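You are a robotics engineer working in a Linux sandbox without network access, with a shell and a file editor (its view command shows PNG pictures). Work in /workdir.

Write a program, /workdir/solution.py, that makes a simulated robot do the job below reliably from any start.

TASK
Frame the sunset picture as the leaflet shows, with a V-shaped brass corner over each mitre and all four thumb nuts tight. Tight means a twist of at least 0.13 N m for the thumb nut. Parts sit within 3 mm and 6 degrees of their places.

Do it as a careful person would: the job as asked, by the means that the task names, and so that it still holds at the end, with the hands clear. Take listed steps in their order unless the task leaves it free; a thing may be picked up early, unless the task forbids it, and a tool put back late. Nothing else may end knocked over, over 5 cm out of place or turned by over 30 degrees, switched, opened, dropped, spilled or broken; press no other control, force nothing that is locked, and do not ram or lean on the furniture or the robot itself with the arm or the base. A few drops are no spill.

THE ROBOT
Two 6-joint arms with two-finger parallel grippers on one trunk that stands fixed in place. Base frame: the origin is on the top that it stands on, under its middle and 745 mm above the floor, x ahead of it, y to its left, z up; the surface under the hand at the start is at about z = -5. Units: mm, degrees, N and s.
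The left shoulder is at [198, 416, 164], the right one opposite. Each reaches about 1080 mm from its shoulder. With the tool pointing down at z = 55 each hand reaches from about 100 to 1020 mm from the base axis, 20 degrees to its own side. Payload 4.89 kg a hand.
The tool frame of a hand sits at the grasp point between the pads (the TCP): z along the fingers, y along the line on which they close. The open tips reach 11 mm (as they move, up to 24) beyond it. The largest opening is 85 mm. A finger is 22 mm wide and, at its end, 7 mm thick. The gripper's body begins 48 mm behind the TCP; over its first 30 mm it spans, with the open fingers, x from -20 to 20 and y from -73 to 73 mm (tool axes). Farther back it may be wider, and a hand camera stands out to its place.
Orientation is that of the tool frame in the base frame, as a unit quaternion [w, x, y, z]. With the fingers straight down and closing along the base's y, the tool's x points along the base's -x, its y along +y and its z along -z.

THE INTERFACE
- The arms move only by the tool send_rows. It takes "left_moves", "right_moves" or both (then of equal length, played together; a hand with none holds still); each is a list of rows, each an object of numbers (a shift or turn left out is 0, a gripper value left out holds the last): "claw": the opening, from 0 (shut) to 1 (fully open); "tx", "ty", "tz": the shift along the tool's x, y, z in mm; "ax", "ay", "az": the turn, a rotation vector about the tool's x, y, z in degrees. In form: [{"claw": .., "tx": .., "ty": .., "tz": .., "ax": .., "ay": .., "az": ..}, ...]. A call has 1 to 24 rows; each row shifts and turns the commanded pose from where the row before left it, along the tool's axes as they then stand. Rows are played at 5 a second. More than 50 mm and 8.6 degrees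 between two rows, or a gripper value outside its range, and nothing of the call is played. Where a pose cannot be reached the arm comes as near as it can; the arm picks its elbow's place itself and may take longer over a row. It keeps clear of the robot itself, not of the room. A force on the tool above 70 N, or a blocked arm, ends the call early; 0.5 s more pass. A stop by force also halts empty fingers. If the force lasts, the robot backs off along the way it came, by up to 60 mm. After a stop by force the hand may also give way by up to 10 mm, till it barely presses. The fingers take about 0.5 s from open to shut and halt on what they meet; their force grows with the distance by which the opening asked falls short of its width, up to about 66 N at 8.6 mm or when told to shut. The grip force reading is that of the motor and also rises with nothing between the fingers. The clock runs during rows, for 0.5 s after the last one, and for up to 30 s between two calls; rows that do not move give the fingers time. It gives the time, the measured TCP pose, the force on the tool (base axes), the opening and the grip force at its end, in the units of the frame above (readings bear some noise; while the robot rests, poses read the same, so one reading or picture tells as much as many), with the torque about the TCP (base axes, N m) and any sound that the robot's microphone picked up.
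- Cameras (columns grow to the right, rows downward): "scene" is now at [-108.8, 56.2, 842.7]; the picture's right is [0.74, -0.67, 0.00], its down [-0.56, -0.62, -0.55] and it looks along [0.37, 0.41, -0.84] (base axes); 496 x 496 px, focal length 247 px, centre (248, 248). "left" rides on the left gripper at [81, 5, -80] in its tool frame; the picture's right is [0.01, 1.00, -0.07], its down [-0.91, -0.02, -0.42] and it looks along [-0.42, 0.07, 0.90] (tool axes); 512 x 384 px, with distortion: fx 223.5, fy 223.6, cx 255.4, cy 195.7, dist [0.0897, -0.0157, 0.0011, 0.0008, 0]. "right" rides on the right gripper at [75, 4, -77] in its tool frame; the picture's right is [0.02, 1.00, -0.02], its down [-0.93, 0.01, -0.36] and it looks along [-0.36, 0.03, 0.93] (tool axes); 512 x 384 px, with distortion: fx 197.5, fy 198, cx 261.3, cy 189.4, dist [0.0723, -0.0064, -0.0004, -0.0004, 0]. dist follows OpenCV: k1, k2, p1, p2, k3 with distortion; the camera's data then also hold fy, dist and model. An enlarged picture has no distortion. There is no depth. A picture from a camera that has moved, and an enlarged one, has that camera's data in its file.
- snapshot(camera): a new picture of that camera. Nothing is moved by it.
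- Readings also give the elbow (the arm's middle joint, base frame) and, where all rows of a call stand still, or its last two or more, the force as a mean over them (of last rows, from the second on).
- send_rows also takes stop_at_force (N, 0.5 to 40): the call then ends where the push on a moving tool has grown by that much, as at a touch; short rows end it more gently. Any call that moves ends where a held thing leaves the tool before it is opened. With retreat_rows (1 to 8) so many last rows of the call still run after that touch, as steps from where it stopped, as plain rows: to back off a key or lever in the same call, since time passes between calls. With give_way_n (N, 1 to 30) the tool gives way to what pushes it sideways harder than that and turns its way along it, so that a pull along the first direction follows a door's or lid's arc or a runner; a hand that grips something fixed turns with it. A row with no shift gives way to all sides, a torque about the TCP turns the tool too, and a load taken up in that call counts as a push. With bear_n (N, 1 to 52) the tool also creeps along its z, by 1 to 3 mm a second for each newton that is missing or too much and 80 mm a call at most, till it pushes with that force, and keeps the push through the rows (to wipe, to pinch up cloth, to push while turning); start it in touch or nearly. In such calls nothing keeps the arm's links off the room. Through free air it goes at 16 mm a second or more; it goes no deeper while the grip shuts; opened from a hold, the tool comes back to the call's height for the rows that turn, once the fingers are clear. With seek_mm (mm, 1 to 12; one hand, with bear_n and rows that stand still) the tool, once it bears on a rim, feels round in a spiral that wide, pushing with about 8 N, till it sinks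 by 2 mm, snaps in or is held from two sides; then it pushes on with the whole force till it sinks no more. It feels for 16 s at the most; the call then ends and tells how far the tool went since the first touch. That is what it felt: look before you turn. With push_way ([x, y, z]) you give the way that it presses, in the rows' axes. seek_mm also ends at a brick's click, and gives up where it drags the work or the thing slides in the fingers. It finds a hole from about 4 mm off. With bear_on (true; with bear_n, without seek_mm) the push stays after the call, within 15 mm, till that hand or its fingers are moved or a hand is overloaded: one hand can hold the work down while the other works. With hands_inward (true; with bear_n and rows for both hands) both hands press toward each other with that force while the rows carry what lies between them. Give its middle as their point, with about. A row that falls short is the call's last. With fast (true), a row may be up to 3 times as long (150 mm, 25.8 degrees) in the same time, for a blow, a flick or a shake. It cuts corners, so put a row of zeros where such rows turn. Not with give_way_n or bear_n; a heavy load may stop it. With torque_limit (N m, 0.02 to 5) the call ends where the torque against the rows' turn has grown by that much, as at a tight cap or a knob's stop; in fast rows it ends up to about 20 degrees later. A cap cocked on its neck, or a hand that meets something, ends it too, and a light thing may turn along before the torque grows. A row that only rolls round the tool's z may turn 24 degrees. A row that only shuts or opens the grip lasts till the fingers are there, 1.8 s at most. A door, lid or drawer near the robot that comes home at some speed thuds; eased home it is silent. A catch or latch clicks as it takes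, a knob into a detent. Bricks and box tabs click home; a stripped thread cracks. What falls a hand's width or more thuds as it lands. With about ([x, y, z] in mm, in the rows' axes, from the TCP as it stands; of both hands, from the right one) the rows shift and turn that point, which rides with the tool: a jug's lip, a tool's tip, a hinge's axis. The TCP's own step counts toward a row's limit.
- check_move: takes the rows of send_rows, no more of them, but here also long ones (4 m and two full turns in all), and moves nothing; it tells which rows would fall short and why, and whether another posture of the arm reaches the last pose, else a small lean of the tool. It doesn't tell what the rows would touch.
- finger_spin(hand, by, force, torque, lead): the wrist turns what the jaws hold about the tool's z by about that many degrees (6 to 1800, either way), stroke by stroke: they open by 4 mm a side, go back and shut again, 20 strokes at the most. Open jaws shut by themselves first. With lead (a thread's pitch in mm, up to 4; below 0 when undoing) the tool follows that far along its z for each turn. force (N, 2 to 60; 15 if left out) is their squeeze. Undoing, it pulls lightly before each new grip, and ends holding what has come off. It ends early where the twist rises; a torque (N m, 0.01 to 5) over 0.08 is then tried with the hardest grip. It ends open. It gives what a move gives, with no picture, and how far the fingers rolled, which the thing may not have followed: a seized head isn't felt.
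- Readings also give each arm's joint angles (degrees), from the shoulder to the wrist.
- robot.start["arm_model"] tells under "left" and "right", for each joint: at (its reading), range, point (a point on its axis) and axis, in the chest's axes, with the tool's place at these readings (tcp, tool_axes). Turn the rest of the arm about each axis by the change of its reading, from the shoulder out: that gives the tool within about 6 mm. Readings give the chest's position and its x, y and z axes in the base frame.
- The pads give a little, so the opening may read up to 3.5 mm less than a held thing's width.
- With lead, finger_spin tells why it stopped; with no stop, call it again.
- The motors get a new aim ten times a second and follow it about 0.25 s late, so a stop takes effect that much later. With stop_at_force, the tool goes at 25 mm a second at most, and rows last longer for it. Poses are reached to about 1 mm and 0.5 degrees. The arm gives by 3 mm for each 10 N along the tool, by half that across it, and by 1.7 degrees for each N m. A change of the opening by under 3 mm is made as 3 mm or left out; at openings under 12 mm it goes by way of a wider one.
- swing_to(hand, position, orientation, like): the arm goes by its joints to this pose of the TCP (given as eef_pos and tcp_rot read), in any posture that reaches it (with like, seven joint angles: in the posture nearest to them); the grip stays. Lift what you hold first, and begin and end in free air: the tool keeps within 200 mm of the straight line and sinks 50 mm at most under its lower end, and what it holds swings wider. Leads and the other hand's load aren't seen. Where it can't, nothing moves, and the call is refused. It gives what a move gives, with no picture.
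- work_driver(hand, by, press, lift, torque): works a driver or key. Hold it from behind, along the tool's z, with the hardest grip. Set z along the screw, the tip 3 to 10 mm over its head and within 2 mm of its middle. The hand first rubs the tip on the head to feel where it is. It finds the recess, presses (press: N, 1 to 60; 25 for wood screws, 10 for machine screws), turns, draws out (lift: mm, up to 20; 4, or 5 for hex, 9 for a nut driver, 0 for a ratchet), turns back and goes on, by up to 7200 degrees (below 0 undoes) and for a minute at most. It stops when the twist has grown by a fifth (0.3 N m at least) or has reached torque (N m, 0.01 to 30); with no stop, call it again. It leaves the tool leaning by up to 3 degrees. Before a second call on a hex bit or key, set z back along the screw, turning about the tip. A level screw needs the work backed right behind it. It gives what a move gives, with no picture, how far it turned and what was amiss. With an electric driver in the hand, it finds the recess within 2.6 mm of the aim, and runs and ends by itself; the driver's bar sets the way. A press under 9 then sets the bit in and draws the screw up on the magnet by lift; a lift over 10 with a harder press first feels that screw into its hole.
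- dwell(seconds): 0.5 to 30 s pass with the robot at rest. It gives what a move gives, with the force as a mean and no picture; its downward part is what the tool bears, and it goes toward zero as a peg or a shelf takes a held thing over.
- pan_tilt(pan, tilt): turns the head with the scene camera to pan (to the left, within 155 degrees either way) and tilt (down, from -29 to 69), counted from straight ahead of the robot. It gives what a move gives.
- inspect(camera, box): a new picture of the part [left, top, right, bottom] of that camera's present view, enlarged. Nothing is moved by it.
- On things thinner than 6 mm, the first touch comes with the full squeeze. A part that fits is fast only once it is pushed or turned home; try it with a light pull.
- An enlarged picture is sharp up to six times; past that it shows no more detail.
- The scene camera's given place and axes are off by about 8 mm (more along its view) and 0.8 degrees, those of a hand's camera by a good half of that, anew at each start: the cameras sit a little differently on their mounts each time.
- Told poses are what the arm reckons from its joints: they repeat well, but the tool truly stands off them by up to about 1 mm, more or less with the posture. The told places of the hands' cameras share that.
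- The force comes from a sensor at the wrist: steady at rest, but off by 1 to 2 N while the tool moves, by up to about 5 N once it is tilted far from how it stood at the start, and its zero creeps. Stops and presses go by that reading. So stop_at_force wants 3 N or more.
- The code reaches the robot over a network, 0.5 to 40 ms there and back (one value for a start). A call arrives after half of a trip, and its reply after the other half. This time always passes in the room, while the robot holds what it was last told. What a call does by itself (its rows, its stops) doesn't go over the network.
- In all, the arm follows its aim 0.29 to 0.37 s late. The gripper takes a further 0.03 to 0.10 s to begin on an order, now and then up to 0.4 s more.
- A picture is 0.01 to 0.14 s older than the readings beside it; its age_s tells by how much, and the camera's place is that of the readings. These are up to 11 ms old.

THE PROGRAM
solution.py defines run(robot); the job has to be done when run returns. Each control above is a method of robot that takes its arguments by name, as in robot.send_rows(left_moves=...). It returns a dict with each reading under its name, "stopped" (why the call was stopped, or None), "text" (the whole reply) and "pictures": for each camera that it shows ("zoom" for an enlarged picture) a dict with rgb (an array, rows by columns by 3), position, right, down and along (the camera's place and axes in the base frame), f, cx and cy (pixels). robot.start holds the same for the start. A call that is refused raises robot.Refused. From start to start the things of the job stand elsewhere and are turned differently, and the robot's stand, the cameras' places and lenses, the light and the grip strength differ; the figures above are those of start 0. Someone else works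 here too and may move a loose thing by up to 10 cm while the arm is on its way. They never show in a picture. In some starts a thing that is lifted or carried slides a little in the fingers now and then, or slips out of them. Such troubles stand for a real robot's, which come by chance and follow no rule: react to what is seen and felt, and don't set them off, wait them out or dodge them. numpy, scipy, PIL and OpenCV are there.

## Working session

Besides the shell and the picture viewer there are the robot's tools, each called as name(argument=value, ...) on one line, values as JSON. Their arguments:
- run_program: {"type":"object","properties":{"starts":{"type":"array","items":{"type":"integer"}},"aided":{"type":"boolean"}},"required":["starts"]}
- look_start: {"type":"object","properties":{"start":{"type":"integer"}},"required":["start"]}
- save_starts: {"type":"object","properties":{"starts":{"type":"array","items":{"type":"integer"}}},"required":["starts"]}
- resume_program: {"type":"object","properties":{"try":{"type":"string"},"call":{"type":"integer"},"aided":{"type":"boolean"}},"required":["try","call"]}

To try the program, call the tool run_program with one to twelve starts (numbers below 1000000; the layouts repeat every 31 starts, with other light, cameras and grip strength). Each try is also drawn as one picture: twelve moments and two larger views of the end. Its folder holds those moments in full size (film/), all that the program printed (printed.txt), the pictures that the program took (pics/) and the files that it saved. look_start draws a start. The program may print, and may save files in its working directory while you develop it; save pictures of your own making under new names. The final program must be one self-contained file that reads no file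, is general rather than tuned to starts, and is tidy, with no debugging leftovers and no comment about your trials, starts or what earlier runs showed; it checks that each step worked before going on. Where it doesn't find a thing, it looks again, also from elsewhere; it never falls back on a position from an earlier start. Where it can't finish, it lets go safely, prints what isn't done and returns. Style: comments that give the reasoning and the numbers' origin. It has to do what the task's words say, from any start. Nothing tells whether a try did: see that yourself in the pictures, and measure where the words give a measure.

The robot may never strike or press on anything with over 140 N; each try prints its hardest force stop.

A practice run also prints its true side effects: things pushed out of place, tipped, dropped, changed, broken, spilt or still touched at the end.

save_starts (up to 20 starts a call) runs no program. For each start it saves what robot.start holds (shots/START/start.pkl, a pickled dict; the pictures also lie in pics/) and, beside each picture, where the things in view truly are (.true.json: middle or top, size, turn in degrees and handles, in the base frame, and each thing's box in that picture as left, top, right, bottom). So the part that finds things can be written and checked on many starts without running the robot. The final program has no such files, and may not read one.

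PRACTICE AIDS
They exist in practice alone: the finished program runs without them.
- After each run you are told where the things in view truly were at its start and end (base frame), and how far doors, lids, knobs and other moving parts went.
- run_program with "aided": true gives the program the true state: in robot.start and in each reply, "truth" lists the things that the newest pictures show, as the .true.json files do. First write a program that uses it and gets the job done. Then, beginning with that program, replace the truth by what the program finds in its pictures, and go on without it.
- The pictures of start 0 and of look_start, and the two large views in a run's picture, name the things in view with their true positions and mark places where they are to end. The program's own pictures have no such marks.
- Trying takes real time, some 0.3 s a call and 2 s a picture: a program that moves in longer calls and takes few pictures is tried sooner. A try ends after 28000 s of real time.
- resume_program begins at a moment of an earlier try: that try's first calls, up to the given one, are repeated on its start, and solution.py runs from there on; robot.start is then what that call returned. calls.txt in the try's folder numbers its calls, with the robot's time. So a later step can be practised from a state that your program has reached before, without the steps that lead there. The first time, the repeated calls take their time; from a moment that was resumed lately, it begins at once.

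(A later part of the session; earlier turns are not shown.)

run_program(starts=[187,188,189,190,191,193,195,200,201,202], aided=true)

```text
start 187: the program ran to its end; ended at 1050 s after 550 calls; force stops 0; side effects: none; picture: runs/037_start187/film.png
truly, at the start (base frame, mm): frame back panel middle [220.0, 27.0, 18.0], turned -7.0 degrees; sunset picture middle [283.0, 461.0, 72.0], turned -175.0 degrees; black spacer middle [255.0, 288.0, 3.0], turned -83.0 degrees; cream window mount middle [444.0, 295.0, 7.0], turned -96.0 degrees; long frame rail middle [299.0, -293.0, 5.0], turned 3.0 degrees; short frame rail middle [366.0, -231.0, 5.0], turned 1.0 degrees; long frame rail middle [324.0, -187.0, 5.0], turned 5.0 degrees; short frame rail middle [378.0, -116.0, 5.0], turned 21.0 degrees; brass corner middle [287.0, -401.0, 9.0], turned -66.0 degrees; brass corner middle [361.0, -384.0, 9.0], turned 108.0 degrees; brass corner middle [434.0, -363.0, 9.0], turned 89.0 degrees; thumb nut middle [477.0, 47.0, 1.0], turned -77.0 degrees; thumb nut middle [388.0, 8.0, 1.0], turned 107.0 degrees; thumb nut middle [392.0, 95.0, 1.0], turned 150.0 degrees; thumb nut middle [472.0, 153.0, 1.0], turned 52.0 degrees; framing leaflet middle [634.0, 4.0, 122.0], turned -85.0 degrees
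truly, at the end (base frame, mm): frame back panel middle [220.0, 27.0, 18.0], turned -6.0 degrees; sunset picture middle [220.0, 28.0, 9.0], turned 175.0 degrees; black spacer middle [220.0, 27.0, 13.0], turned -6.0 degrees; cream window mount middle [221.0, 27.0, 16.0], turned -6.0 degrees; clear pane middle [220.0, 27.0, 19.0], turned 175.0 degrees; long frame rail middle [299.0, -293.0, 5.0], turned 3.0 degrees; short frame rail middle [366.0, -231.0, 5.0], turned 1.0 degrees; long frame rail middle [431.0, 355.0, 2.0], turned -152.0 degrees; short frame rail middle [378.0, -116.0, 5.0], turned 21.0 degrees; brass corner middle [212.0, -410.0, 9.0], turned 116.0 degrees; brass corner middle [287.0, -401.0, 9.0], turned -66.0 degrees; brass corner middle [361.0, -384.0, 9.0], turned 108.0 degrees; brass corner middle [434.0, -363.0, 9.0], turned 89.0 degrees; thumb nut middle [477.0, 47.0, 1.0], turned -77.0 degrees; thumb nut middle [388.0, 8.0, 1.0], turned 107.0 degrees; thumb nut middle [391.0, 96.0, 1.0], turned 149.0 degrees
truly, parts that move: light switch rocker turns from -7 (shut) to 7 (open) degrees: 7 at the start, 7 to 7 on the way, 7 at the end
[543] FAILED a long rail
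[543] NOT DONE from step 7
end step 7 sim 1050 real 1184 cpu 183

start 188: the program ran to its end; ended at 1128 s after 564 calls; force stops 0; side effects: none; picture: runs/037_start188/film.png
truly, at the start (base frame, mm): frame back panel middle [375.0, 185.0, 24.0], turned -91.0 degrees; sunset picture middle [371.0, 630.0, 83.0], turned -4.0 degrees; black spacer middle [484.0, 449.0, 13.0], turned 89.0 degrees; cream window mount middle [327.0, 433.0, 12.0], turned 90.0 degrees; long frame rail middle [146.0, -146.0, 10.0], turned 164.0 degrees; short frame rail middle [211.0, -76.0, 10.0], turned 157.0 degrees; long frame rail middle [419.0, -176.0, 10.0], turned -10.0 degrees; short frame rail middle [330.0, 25.0, 10.0], turned -180.0 degrees; brass corner middle [150.0, -219.0, 12.0], turned -104.0 degrees; brass corner middle [219.0, -239.0, 12.0], turned 88.0 degrees; brass corner middle [289.0, -268.0, 12.0], turned -112.0 degrees; brass corner middle [370.0, -297.0, 12.0], turned 92.0 degrees; thumb nut middle [504.0, -73.0, 6.0], turned 77.0 degrees; light switch rocker middle [762.0, 416.0, 452.0], turned to 7.0 degrees (shut -7.0, open 7.0); mount rest middle [432.0, 446.0, 5.0], turned -96.0 degrees; framing leaflet middle [636.0, 85.0, 128.0], turned -94.0 degrees
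truly, at the end (base frame, mm): frame back panel middle [372.0, 230.0, 24.0], turned -92.0 degrees; sunset picture middle [373.0, 228.0, 31.0], turned -94.0 degrees; black spacer middle [486.0, 455.0, 13.0], turned 88.0 degrees; cream window mount middle [328.0, 460.0, 12.0], turned 88.0 degrees; clear pane middle [367.0, 583.0, 83.0], turned -4.0 degrees; long frame rail middle [146.0, -146.0, 10.0], turned 164.0 degrees; short frame rail middle [211.0, -76.0, 10.0], turned 157.0 degrees; long frame rail middle [419.0, -176.0, 10.0], turned -10.0 degrees; short frame rail middle [329.0, 94.0, 10.0], turned 178.0 degrees; brass corner middle [150.0, -219.0, 12.0], turned -104.0 degrees; brass corner middle [219.0, -239.0, 12.0], turned 88.0 degrees; brass corner middle [289.0, -268.0, 12.0], turned -112.0 degrees; brass corner middle [370.0, -297.0, 12.0], turned 92.0 degrees; thumb nut middle [387.0, -68.0, 6.0], turned 70.0 degrees; thumb nut middle [400.0, -110.0, 6.0], turned -124.0 degrees; thumb nut middle [210.0, 118.0, 6.0], turned 13.0 degrees
truly, parts that move: light switch rocker turns from -7 (shut) to 7 (open) degrees: 7 at the start, 7 to 7 on the way, 7 at the end
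[558] FAILED the picture
[558] NOT DONE from step 2
end step 2 sim 1128 real 1113 cpu 70

start 189: the program ran to its end; ended at 1881 s after 829 calls; force stops 0; side effects: none; picture: runs/037_start189/film.png
truly, at the start (base frame, mm): frame back panel middle [268.0, 107.0, 18.0], turned -90.0 degrees; sunset picture middle [293.0, 548.0, 73.0], turned 2.0 degrees; black spacer middle [307.0, 415.0, 6.0], turned -79.0 degrees; cream window mount middle [497.0, 419.0, 7.0], turned -95.0 degrees; long frame rail middle [350.0, -46.0, 5.0], turned 3.0 degrees; short frame rail middle [334.0, -182.0, 5.0], turned -6.0 degrees; long frame rail middle [360.0, -96.0, 5.0], turned 1.0 degrees; short frame rail middle [113.0, -76.0, 5.0], turned -85.0 degrees; brass corner middle [190.0, -298.0, 9.0], turned -82.0 degrees; brass corner middle [269.0, -297.0, 9.0], turned -74.0 degrees; brass corner middle [352.0, -296.0, 9.0], turned -77.0 degrees; brass corner middle [445.0, -297.0, 9.0], turned -90.0 degrees; thumb nut middle [471.0, 67.0, 1.0], turned 93.0 degrees; thumb nut middle [392.0, 195.0, 1.0], turned -40.0 degrees; thumb nut middle [397.0, 57.0, 1.0], turned -128.0 degrees; framing leaflet middle [619.0, 74.0, 121.0], turned -88.0 degrees
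truly, at the end (base frame, mm): frame back panel middle [264.0, 106.0, 18.0], turned -91.0 degrees; sunset picture middle [264.0, 107.0, 9.0], turned -91.0 degrees; black spacer middle [264.0, 106.0, 13.0], turned -91.0 degrees; cream window mount middle [265.0, 106.0, 16.0], turned -91.0 degrees; clear pane middle [264.0, 106.0, 19.0], turned -91.0 degrees; long frame rail middle [186.0, 108.0, 18.0], turned -91.0 degrees; short frame rail middle [376.0, 22.0, 7.0], turned 93.0 degrees; long frame rail middle [344.0, 106.0, 18.0], turned 89.0 degrees; short frame rail middle [263.0, 4.0, 18.0], turned -1.0 degrees; brass corner middle [190.0, -298.0, 9.0], turned -82.0 degrees; brass corner middle [269.0, -297.0, 9.0], turned -74.0 degrees; brass corner middle [352.0, -296.0, 9.0], turned -77.0 degrees; brass corner middle [445.0, -297.0, 9.0], turned -90.0 degrees; thumb nut middle [171.0, 344.0, 1.0], turned 72.0 degrees
truly, parts that move: light switch rocker turns from -7 (shut) to 7 (open) degrees: 7 at the start, 7 to 7 on the way, 7 at the end; door lever turns from 0 (shut) to 40 (open) degrees: -0 at the start, -0 to -0 on the way, -0 at the end
[822] FAILED a short rail
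[822] NOT DONE from step 10
end step 10 sim 1881 real 2386 cpu 746

start 190: the program ran to its end; ended at 1172 s after 651 calls; force stops 0; side effects: none; picture: runs/037_start190/film.png
truly, at the start (base frame, mm): frame back panel middle [298.0, 21.0, 23.0], turned 68.0 degrees; sunset picture middle [345.0, 534.0, 77.0], turned -6.0 degrees; black spacer middle [226.0, 363.0, 12.0], turned -112.0 degrees; cream window mount middle [421.0, 318.0, 14.0], turned -107.0 degrees; clear pane middle [340.0, 491.0, 77.0], turned -6.0 degrees; long frame rail middle [288.0, -209.0, 10.0], turned 174.0 degrees; short frame rail middle [119.0, -90.0, 10.0], turned -107.0 degrees; long frame rail middle [322.0, -168.0, 10.0], turned -6.0 degrees; short frame rail middle [353.0, -288.0, 10.0], turned -16.0 degrees; brass corner middle [163.0, -333.0, 13.0], turned -83.0 degrees; brass corner middle [245.0, -351.0, 13.0], turned 88.0 degrees; brass corner middle [325.0, -369.0, 13.0], turned -93.0 degrees; brass corner middle [404.0, -386.0, 13.0], turned -78.0 degrees; thumb nut middle [436.0, 47.0, 6.0], turned -61.0 degrees; thumb nut middle [435.0, 157.0, 6.0], turned -5.0 degrees; thumb nut middle [437.0, -227.0, 6.0], turned 125.0 degrees
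truly, at the end (base frame, mm): frame back panel middle [385.0, -44.0, 23.0], turned 94.0 degrees; sunset picture middle [385.0, -44.0, 14.0], turned -86.0 degrees; black spacer middle [386.0, -43.0, 18.0], turned -86.0 degrees; cream window mount middle [385.0, -44.0, 21.0], turned -86.0 degrees; clear pane middle [385.0, -43.0, 24.0], turned 94.0 degrees; long frame rail middle [154.0, 183.0, 7.0], turned -143.0 degrees; short frame rail middle [119.0, -90.0, 10.0], turned -107.0 degrees; long frame rail middle [500.0, -25.0, 19.0], turned 85.0 degrees; short frame rail middle [353.0, -288.0, 10.0], turned -16.0 degrees; brass corner middle [163.0, -333.0, 13.0], turned -83.0 degrees; brass corner middle [245.0, -351.0, 13.0], turned 88.0 degrees; brass corner middle [325.0, -369.0, 13.0], turned -93.0 degrees; brass corner middle [404.0, -386.0, 13.0], turned -78.0 degrees; thumb nut middle [480.0, 47.0, 6.0], turned -65.0 degrees; thumb nut middle [435.0, 157.0, 6.0], turned -5.0 degrees; thumb nut middle [437.0, -227.0, 6.0], turned 125.0 degrees
[645] FAILED a long rail
[645] NOT DONE from step 8
end step 8 sim 1172 real 1433 cpu 220

start 191: the program ran to its end; ended at 927 s after 453 calls; force stops 0; side effects: none; picture: runs/037_start191/film.png
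truly, at the start (base frame, mm): frame back panel middle [295.0, 126.0, 21.0], turned -89.0 degrees; black spacer middle [243.0, 396.0, 11.0], turned -91.0 degrees; cream window mount middle [434.0, 384.0, 10.0], turned -88.0 degrees; clear pane middle [294.0, 574.0, 80.0], turned 180.0 degrees; long frame rail middle [181.0, -263.0, 7.0], turned 178.0 degrees; short frame rail middle [341.0, -32.0, 7.0], turned -2.0 degrees; long frame rail middle [296.0, -100.0, 7.0], turned -7.0 degrees; short frame rail middle [228.0, -162.0, 7.0], turned -178.0 degrees; brass corner middle [199.0, -371.0, 10.0], turned -82.0 degrees; brass corner middle [275.0, -356.0, 10.0], turned 116.0 degrees; brass corner middle [362.0, -352.0, 10.0], turned -83.0 degrees; brass corner middle [437.0, -345.0, 10.0], turned 94.0 degrees; thumb nut middle [439.0, 29.0, 3.0], turned -57.0 degrees; thumb nut middle [468.0, 231.0, 3.0], turned 35.0 degrees; thumb nut middle [433.0, 103.0, 3.0], turned 117.0 degrees; light switch rocker middle [700.0, 388.0, 448.0], turned to 7.0 degrees (shut -7.0, open 7.0)
truly, at the end (base frame, mm): frame back panel middle [292.0, 125.0, 21.0], turned -89.0 degrees; sunset picture middle [292.0, 125.0, 11.0], turned -89.0 degrees; black spacer middle [292.0, 125.0, 15.0], turned -89.0 degrees; cream window mount middle [293.0, 125.0, 19.0], turned -89.0 degrees; clear pane middle [293.0, 126.0, 22.0], turned 91.0 degrees; long frame rail middle [178.0, -286.0, 3.0], turned 166.0 degrees; short frame rail middle [341.0, -32.0, 7.0], turned -2.0 degrees; long frame rail middle [329.0, -265.0, 3.0], turned -19.0 degrees; short frame rail middle [193.0, -250.0, 7.0], turned 161.0 degrees; brass corner middle [275.0, -357.0, 10.0], turned 116.0 degrees; brass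 corner middle [362.0, -353.0, 10.0], turned -84.0 degrees; brass corner middle [437.0, -347.0, 10.0], turned 93.0 degrees; thumb nut middle [439.0, 29.0, 3.0], turned -57.0 degrees; thumb nut middle [468.0, 231.0, 3.0], turned 35.0 degrees; thumb nut middle [433.0, 103.0, 3.0], turned 117.0 degrees; thumb nut middle [134.0, -44.0, 3.0], turned 5.0 degrees
truly, parts that move: light switch rocker turns from -7 (shut) to 7 (open) degrees: 7 at the start, 7 to 7 on the way, 7 at the end
[448] FAILED a long rail
[448] NOT DONE from step 7
end step 7 sim 927 real 1174 cpu 239

start 193: the program ran to its end; ended at 1154 s after 592 calls; force stops 0; side effects: none; picture: runs/037_start193/film.png
truly, at the start (base frame, mm): frame back panel middle [358.0, 67.0, 22.0], turned -98.0 degrees; sunset picture middle [400.0, 505.0, 80.0], turned -7.0 degrees; black spacer middle [295.0, 348.0, 13.0], turned -107.0 degrees; cream window mount middle [462.0, 319.0, 12.0], turned -101.0 degrees; clear pane middle [394.0, 460.0, 80.0], turned -7.0 degrees; long frame rail middle [330.0, -213.0, 9.0], turned -14.0 degrees; short frame rail middle [304.0, -94.0, 9.0], turned 6.0 degrees; long frame rail middle [353.0, -170.0, 9.0], turned -13.0 degrees; short frame rail middle [309.0, -284.0, 9.0], turned 0.0 degrees; brass corner middle [254.0, -354.0, 13.0], turned -100.0 degrees; brass corner middle [324.0, -370.0, 13.0], turned -105.0 degrees; brass corner middle [402.0, -378.0, 13.0], turned 61.0 degrees; brass corner middle [478.0, -399.0, 13.0], turned 66.0 degrees; thumb nut middle [501.0, 107.0, 5.0], turned -167.0 degrees; thumb nut middle [452.0, -149.0, 5.0], turned -101.0 degrees; framing leaflet middle [643.0, -58.0, 136.0], turned -97.0 degrees
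truly, at the end (base frame, mm): frame back panel middle [358.0, 67.0, 22.0], turned -98.0 degrees; sunset picture middle [358.0, 67.0, 13.0], turned -98.0 degrees; black spacer middle [358.0, 67.0, 17.0], turned -98.0 degrees; cream window mount middle [358.0, 67.0, 21.0], turned -98.0 degrees; clear pane middle [357.0, 67.0, 24.0], turned 82.0 degrees; long frame rail middle [264.0, -79.0, 5.0], turned 140.0 degrees; short frame rail middle [362.0, -68.0, 9.0], turned -13.0 degrees; long frame rail middle [277.0, 78.0, 23.0], turned -98.0 degrees; short frame rail middle [309.0, -284.0, 9.0], turned 0.0 degrees; brass corner middle [254.0, -354.0, 13.0], turned -100.0 degrees; brass corner middle [324.0, -370.0, 13.0], turned -105.0 degrees; brass corner middle [402.0, -378.0, 13.0], turned 61.0 degrees; brass corner middle [478.0, -399.0, 13.0], turned 66.0 degrees; thumb nut middle [204.0, 57.0, 5.0], turned -1.0 degrees; thumb nut middle [501.0, 107.0, 5.0], turned -167.0 degrees; thumb nut middle [476.0, -142.0, 7.0], turned -140.0 degrees
truly, parts that move: light switch rocker turns from -7 (shut) to 7 (open) degrees: 7 at the start, 7 to 7 on the way, 7 at the end
[586] FAILED a long rail
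[586] NOT DONE from step 8
end step 8 sim 1154 real 1454 cpu 330

start 195: the program ran to its end; ended at 1215 s after 626 calls; force stops 0; side effects: none; picture: runs/037_start195/film.png
truly, at the start (base frame, mm): frame back panel middle [257.0, 62.0, 20.0], turned -177.0 degrees; sunset picture middle [298.0, 529.0, 74.0], turned -180.0 degrees; black spacer middle [446.0, 399.0, 10.0], turned 70.0 degrees; cream window mount middle [269.0, 394.0, 9.0], turned 91.0 degrees; clear pane middle [297.0, 572.0, 74.0], turned -180.0 degrees; long frame rail middle [279.0, -177.0, 7.0], turned 179.0 degrees; short frame rail middle [317.0, -223.0, 7.0], turned -2.0 degrees; long frame rail middle [386.0, -84.0, 7.0], turned 20.0 degrees; short frame rail middle [33.0, -190.0, 7.0], turned -121.0 degrees; brass corner middle [257.0, -281.0, 10.0], turned -105.0 degrees; brass corner middle [337.0, -294.0, 10.0], turned -86.0 degrees; brass corner middle [417.0, -298.0, 10.0], turned 91.0 degrees; brass corner middle [494.0, -302.0, 10.0], turned 109.0 degrees; thumb nut middle [486.0, 36.0, 3.0], turned -165.0 degrees; framing leaflet middle [614.0, 27.0, 132.0], turned -89.0 degrees; corner rest middle [378.0, -300.0, 3.0], turned -96.0 degrees
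truly, at the end (base frame, mm): frame back panel middle [256.0, 65.0, 20.0], turned -177.0 degrees; sunset picture middle [256.0, 65.0, 11.0], turned -177.0 degrees; black spacer middle [256.0, 65.0, 15.0], turned 3.0 degrees; cream window mount middle [256.0, 65.0, 18.0], turned 3.0 degrees; clear pane middle [256.0, 65.0, 21.0], turned 3.0 degrees; long frame rail middle [396.0, -371.0, 4.0], turned -4.0 degrees; long frame rail middle [252.0, 142.0, 20.0], turned -177.0 degrees; short frame rail middle [33.0, -190.0, 7.0], turned -121.0 degrees
truly, parts that move: light switch rocker turns from -7 (shut) to 7 (open) degrees: 7 at the start, 7 to 7 on the way, 7 at the end
[621] FAILED a long rail
[621] NOT DONE from step 8
end step 8 sim 1215 real 1505 cpu 284

start 200: the program ran to its end; ended at 1536 s after 744 calls; force stops 0; side effects: none; picture: runs/037_start200/film.png
truly, at the start (base frame, mm): frame back panel middle [327.0, 63.0, 16.0], turned -91.0 degrees; sunset picture middle [283.0, 469.0, 75.0], turned 4.0 degrees; black spacer middle [312.0, 315.0, 4.0], turned -89.0 degrees; cream window mount middle [519.0, 335.0, 3.0], turned -74.0 degrees; long frame rail middle [211.0, -280.0, 2.0], turned 172.0 degrees; short frame rail middle [50.0, -198.0, 2.0], turned 99.0 degrees; long frame rail middle [402.0, -175.0, 2.0], turned -164.0 degrees; short frame rail middle [275.0, -102.0, 2.0], turned 175.0 degrees; brass corner middle [324.0, -414.0, 4.0], turned 121.0 degrees; brass corner middle [413.0, -388.0, 4.0], turned 96.0 degrees; brass corner middle [489.0, -372.0, 4.0], turned 105.0 degrees; brass corner middle [575.0, -350.0, 4.0], turned -71.0 degrees; thumb nut middle [480.0, 14.0, -2.0], turned 59.0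 degrees; thumb nut middle [471.0, 135.0, -2.0], turned -23.0 degrees; thumb nut middle [467.0, -83.0, -2.0], turned -70.0 degrees; framing leaflet middle [623.0, 6.0, 116.0], turned -86.0 degrees
truly, at the end (base frame, mm): frame back panel middle [359.0, 67.0, 16.0], turned -92.0 degrees; sunset picture middle [359.0, 67.0, 6.0], turned 88.0 degrees; black spacer middle [359.0, 67.0, 10.0], turned -92.0 degrees; cream window mount middle [359.0, 68.0, 14.0], turned -92.0 degrees; clear pane middle [358.0, 67.0, 17.0], turned -92.0 degrees; long frame rail middle [273.0, 71.0, 16.0], turned -92.0 degrees; short frame rail middle [50.0, -198.0, 2.0], turned 99.0 degrees; long frame rail middle [370.0, -26.0, 27.0], turned -122.0 degrees; short frame rail middle [275.0, -102.0, 2.0], turned 175.0 degrees; brass corner middle [324.0, -414.0, 4.0], turned 121.0 degrees; brass corner middle [413.0, -388.0, 4.0], turned 96.0 degrees; brass corner middle [489.0, -372.0, 4.0], turned 105.0 degrees; brass corner middle [575.0, -350.0, 4.0], turned -71.0 degrees; thumb nut middle [480.0, 14.0, -2.0], turned 59.0 degrees; thumb nut middle [151.0, -34.0, -2.0], turned 153.0 degrees; thumb nut middle [471.0, 135.0, -2.0], turned -23.0 degrees
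truly, parts that move: door lever turns from 0 (shut) to 40 (open) degrees: -0 at the start, -0 to -0 on the way, -0 at the end; light switch rocker turns from -7 (shut) to 7 (open) degrees: 7 at the start, 7 to 7 on the way, 7 at the end
[738] FAILED a long rail
[738] NOT DONE from step 8
end step 8 sim 1536 real 2086 cpu 588

start 201: the program ran to its end; ended at 964 s after 683 calls; force stops 0; side effects: none; picture: runs/037_start201/film.png
truly, at the start (base frame, mm): frame back panel middle [317.0, 144.0, 13.0], turned -10.0 degrees; black spacer middle [282.0, 388.0, 2.0], turned -96.0 degrees; cream window mount middle [460.0, 370.0, 3.0], turned -102.0 degrees; long frame rail middle [553.0, -280.0, 0.0], turned 7.0 degrees; short frame rail middle [225.0, -162.0, 0.0], turned -4.0 degrees; long frame rail middle [330.0, -205.0, 0.0], turned -171.0 degrees; short frame rail middle [202.0, -6.0, 0.0], turned 6.0 degrees; brass corner middle [282.0, -330.0, 3.0], turned -95.0 degrees; brass corner middle [364.0, -345.0, 3.0], turned -118.0 degrees; brass corner middle [451.0, -358.0, 3.0], turned -93.0 degrees; brass corner middle [534.0, -363.0, 3.0], turned 108.0 degrees; thumb nut middle [469.0, 215.0, -4.0], turned -119.0 degrees; thumb nut middle [474.0, 25.0, -4.0], turned -13.0 degrees; thumb nut middle [387.0, -55.0, -4.0], turned -34.0 degrees; thumb nut middle [486.0, -10.0, -4.0], turned 125.0 degrees; framing leaflet middle [650.0, -11.0, 115.0], turned -96.0 degrees
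truly, at the end (base frame, mm): frame back panel middle [318.0, 145.0, 13.0], turned -10.0 degrees; sunset picture middle [319.0, 145.0, 4.0], turned 170.0 degrees; cream window mount middle [318.0, 145.0, 11.0], turned -10.0 degrees; clear pane middle [318.0, 145.0, 14.0], turned -10.0 degrees; long frame rail middle [305.0, 70.0, 13.0], turned -10.0 degrees; short frame rail middle [220.0, 161.0, 13.0], turned -99.0 degrees; long frame rail middle [331.0, 220.0, 13.0], turned 170.0 degrees; short frame rail middle [416.0, 128.0, 13.0], turned 80.0 degrees; brass corner middle [229.0, 103.0, 25.0], turned -10.0 degrees; brass corner middle [406.0, 187.0, 25.0], turned 170.0 degrees; brass corner middle [387.0, 75.0, 25.0], turned 81.0 degrees; brass corner middle [249.0, 214.0, 25.0], turned -100.0 degrees; thumb nut middle [401.0, 57.0, 37.0], turned 10.0 degrees; thumb nut middle [236.0, 233.0, 37.0], turned -172.0 degrees; thumb nut middle [426.0, 201.0, 37.0], turned 138.0 degrees; thumb nut middle [211.0, 89.0, 37.0], turned -108.0 degrees
truly, parts that move: light switch rocker turns from -7 (shut) to 7 (open) degrees: 7 at the start, 7 to 7 on the way, 7 at the end
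end step 19 sim 964 real 1199 cpu 100

start 202: the program ran to its end; ended at 2294 s after 1527 calls; force stops 0; side effects: none; picture: runs/037_start202/film.png
truly, at the start (base frame, mm): frame back panel middle [355.0, 6.0, 21.0], turned -92.0 degrees; sunset picture middle [382.0, 426.0, 75.0], turned -6.0 degrees; black spacer middle [421.0, 250.0, 12.0], turned -88.0 degrees; cream window mount middle [583.0, 288.0, 11.0], turned -87.0 degrees; long frame rail middle [330.0, -149.0, 9.0], turned 4.0 degrees; short frame rail middle [356.0, -304.0, 9.0], turned -7.0 degrees; long frame rail middle [201.0, -214.0, 9.0], turned -13.0 degrees; short frame rail middle [227.0, -357.0, 9.0], turned -13.0 degrees; brass corner middle [301.0, -438.0, 12.0], turned 80.0 degrees; brass corner middle [370.0, -436.0, 12.0], turned -85.0 degrees; brass corner middle [449.0, -436.0, 12.0], turned -71.0 degrees; thumb nut middle [487.0, -29.0, 5.0], turned -138.0 degrees; light switch rocker middle [770.0, 242.0, 451.0], turned to 7.0 degrees (shut -7.0, open 7.0); framing leaflet middle [634.0, -112.0, 135.0], turned -97.0 degrees; corner rest middle [339.0, -439.0, 4.0], turned -87.0 degrees; mount rest middle [494.0, 296.0, 4.0], turned -70.0 degrees
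truly, at the end (base frame, mm): frame back panel middle [361.0, 3.0, 21.0], turned -92.0 degrees; sunset picture middle [361.0, 3.0, 13.0], turned 88.0 degrees; cream window mount middle [361.0, 3.0, 20.0], turned -92.0 degrees; clear pane middle [361.0, 3.0, 23.0], turned -92.0 degrees; long frame rail middle [285.0, 6.0, 22.0], turned -92.0 degrees; short frame rail middle [358.0, -96.0, 22.0], turned -2.0 degrees; long frame rail middle [437.0, 1.0, 21.0], turned 88.0 degrees; short frame rail middle [364.0, 103.0, 22.0], turned 178.0 degrees; brass corner middle [307.0, 86.0, 34.0], turned -92.0 degrees; brass corner middle [301.0, -75.0, 34.0], turned -2.0 degrees; brass corner middle [420.0, 82.0, 34.0], turned 178.0 degrees; brass corner middle [415.0, -79.0, 34.0], turned 89.0 degrees; thumb nut middle [437.0, 97.0, 47.0], turned -75.0 degrees; thumb nut middle [431.0, -96.0, 47.0], turned -37.0 degrees; thumb nut middle [253.0, -48.0, 7.0], turned -24.0 degrees
truly, parts that move: light switch rocker turns from -7 (shut) to 7 (open) degrees: 7 at the start, 7 to 7 on the way, 7 at the end
[1521] FAILED a thumb nut
[1521] NOT DONE from step 19
end step 19 sim 2294 real 2383 cpu 263
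```

```bash
cd /workdir && wc -l src/*.py && ls runs | tail -15
```

```text
   102 src/a_head.py
   258 src/b_arm.py
   213 src/c_camera.py
   127 src/d_parts.py
   305 src/e_cell.py
   284 src/f_find.py
   163 src/g_survey.py
   324 src/h_sheets.py
   323 src/i_flat.py
   145 src/j_nuts.py
   180 src/k_fallen.py
    38 src/z_main.py
  2462 total
036_start174
036_start177
036_start181
036_start182
036_start183
037_start187
037_start188
037_start189
037_start190
037_start191
037_start193
037_start195
037_start200
037_start201
037_start202
```

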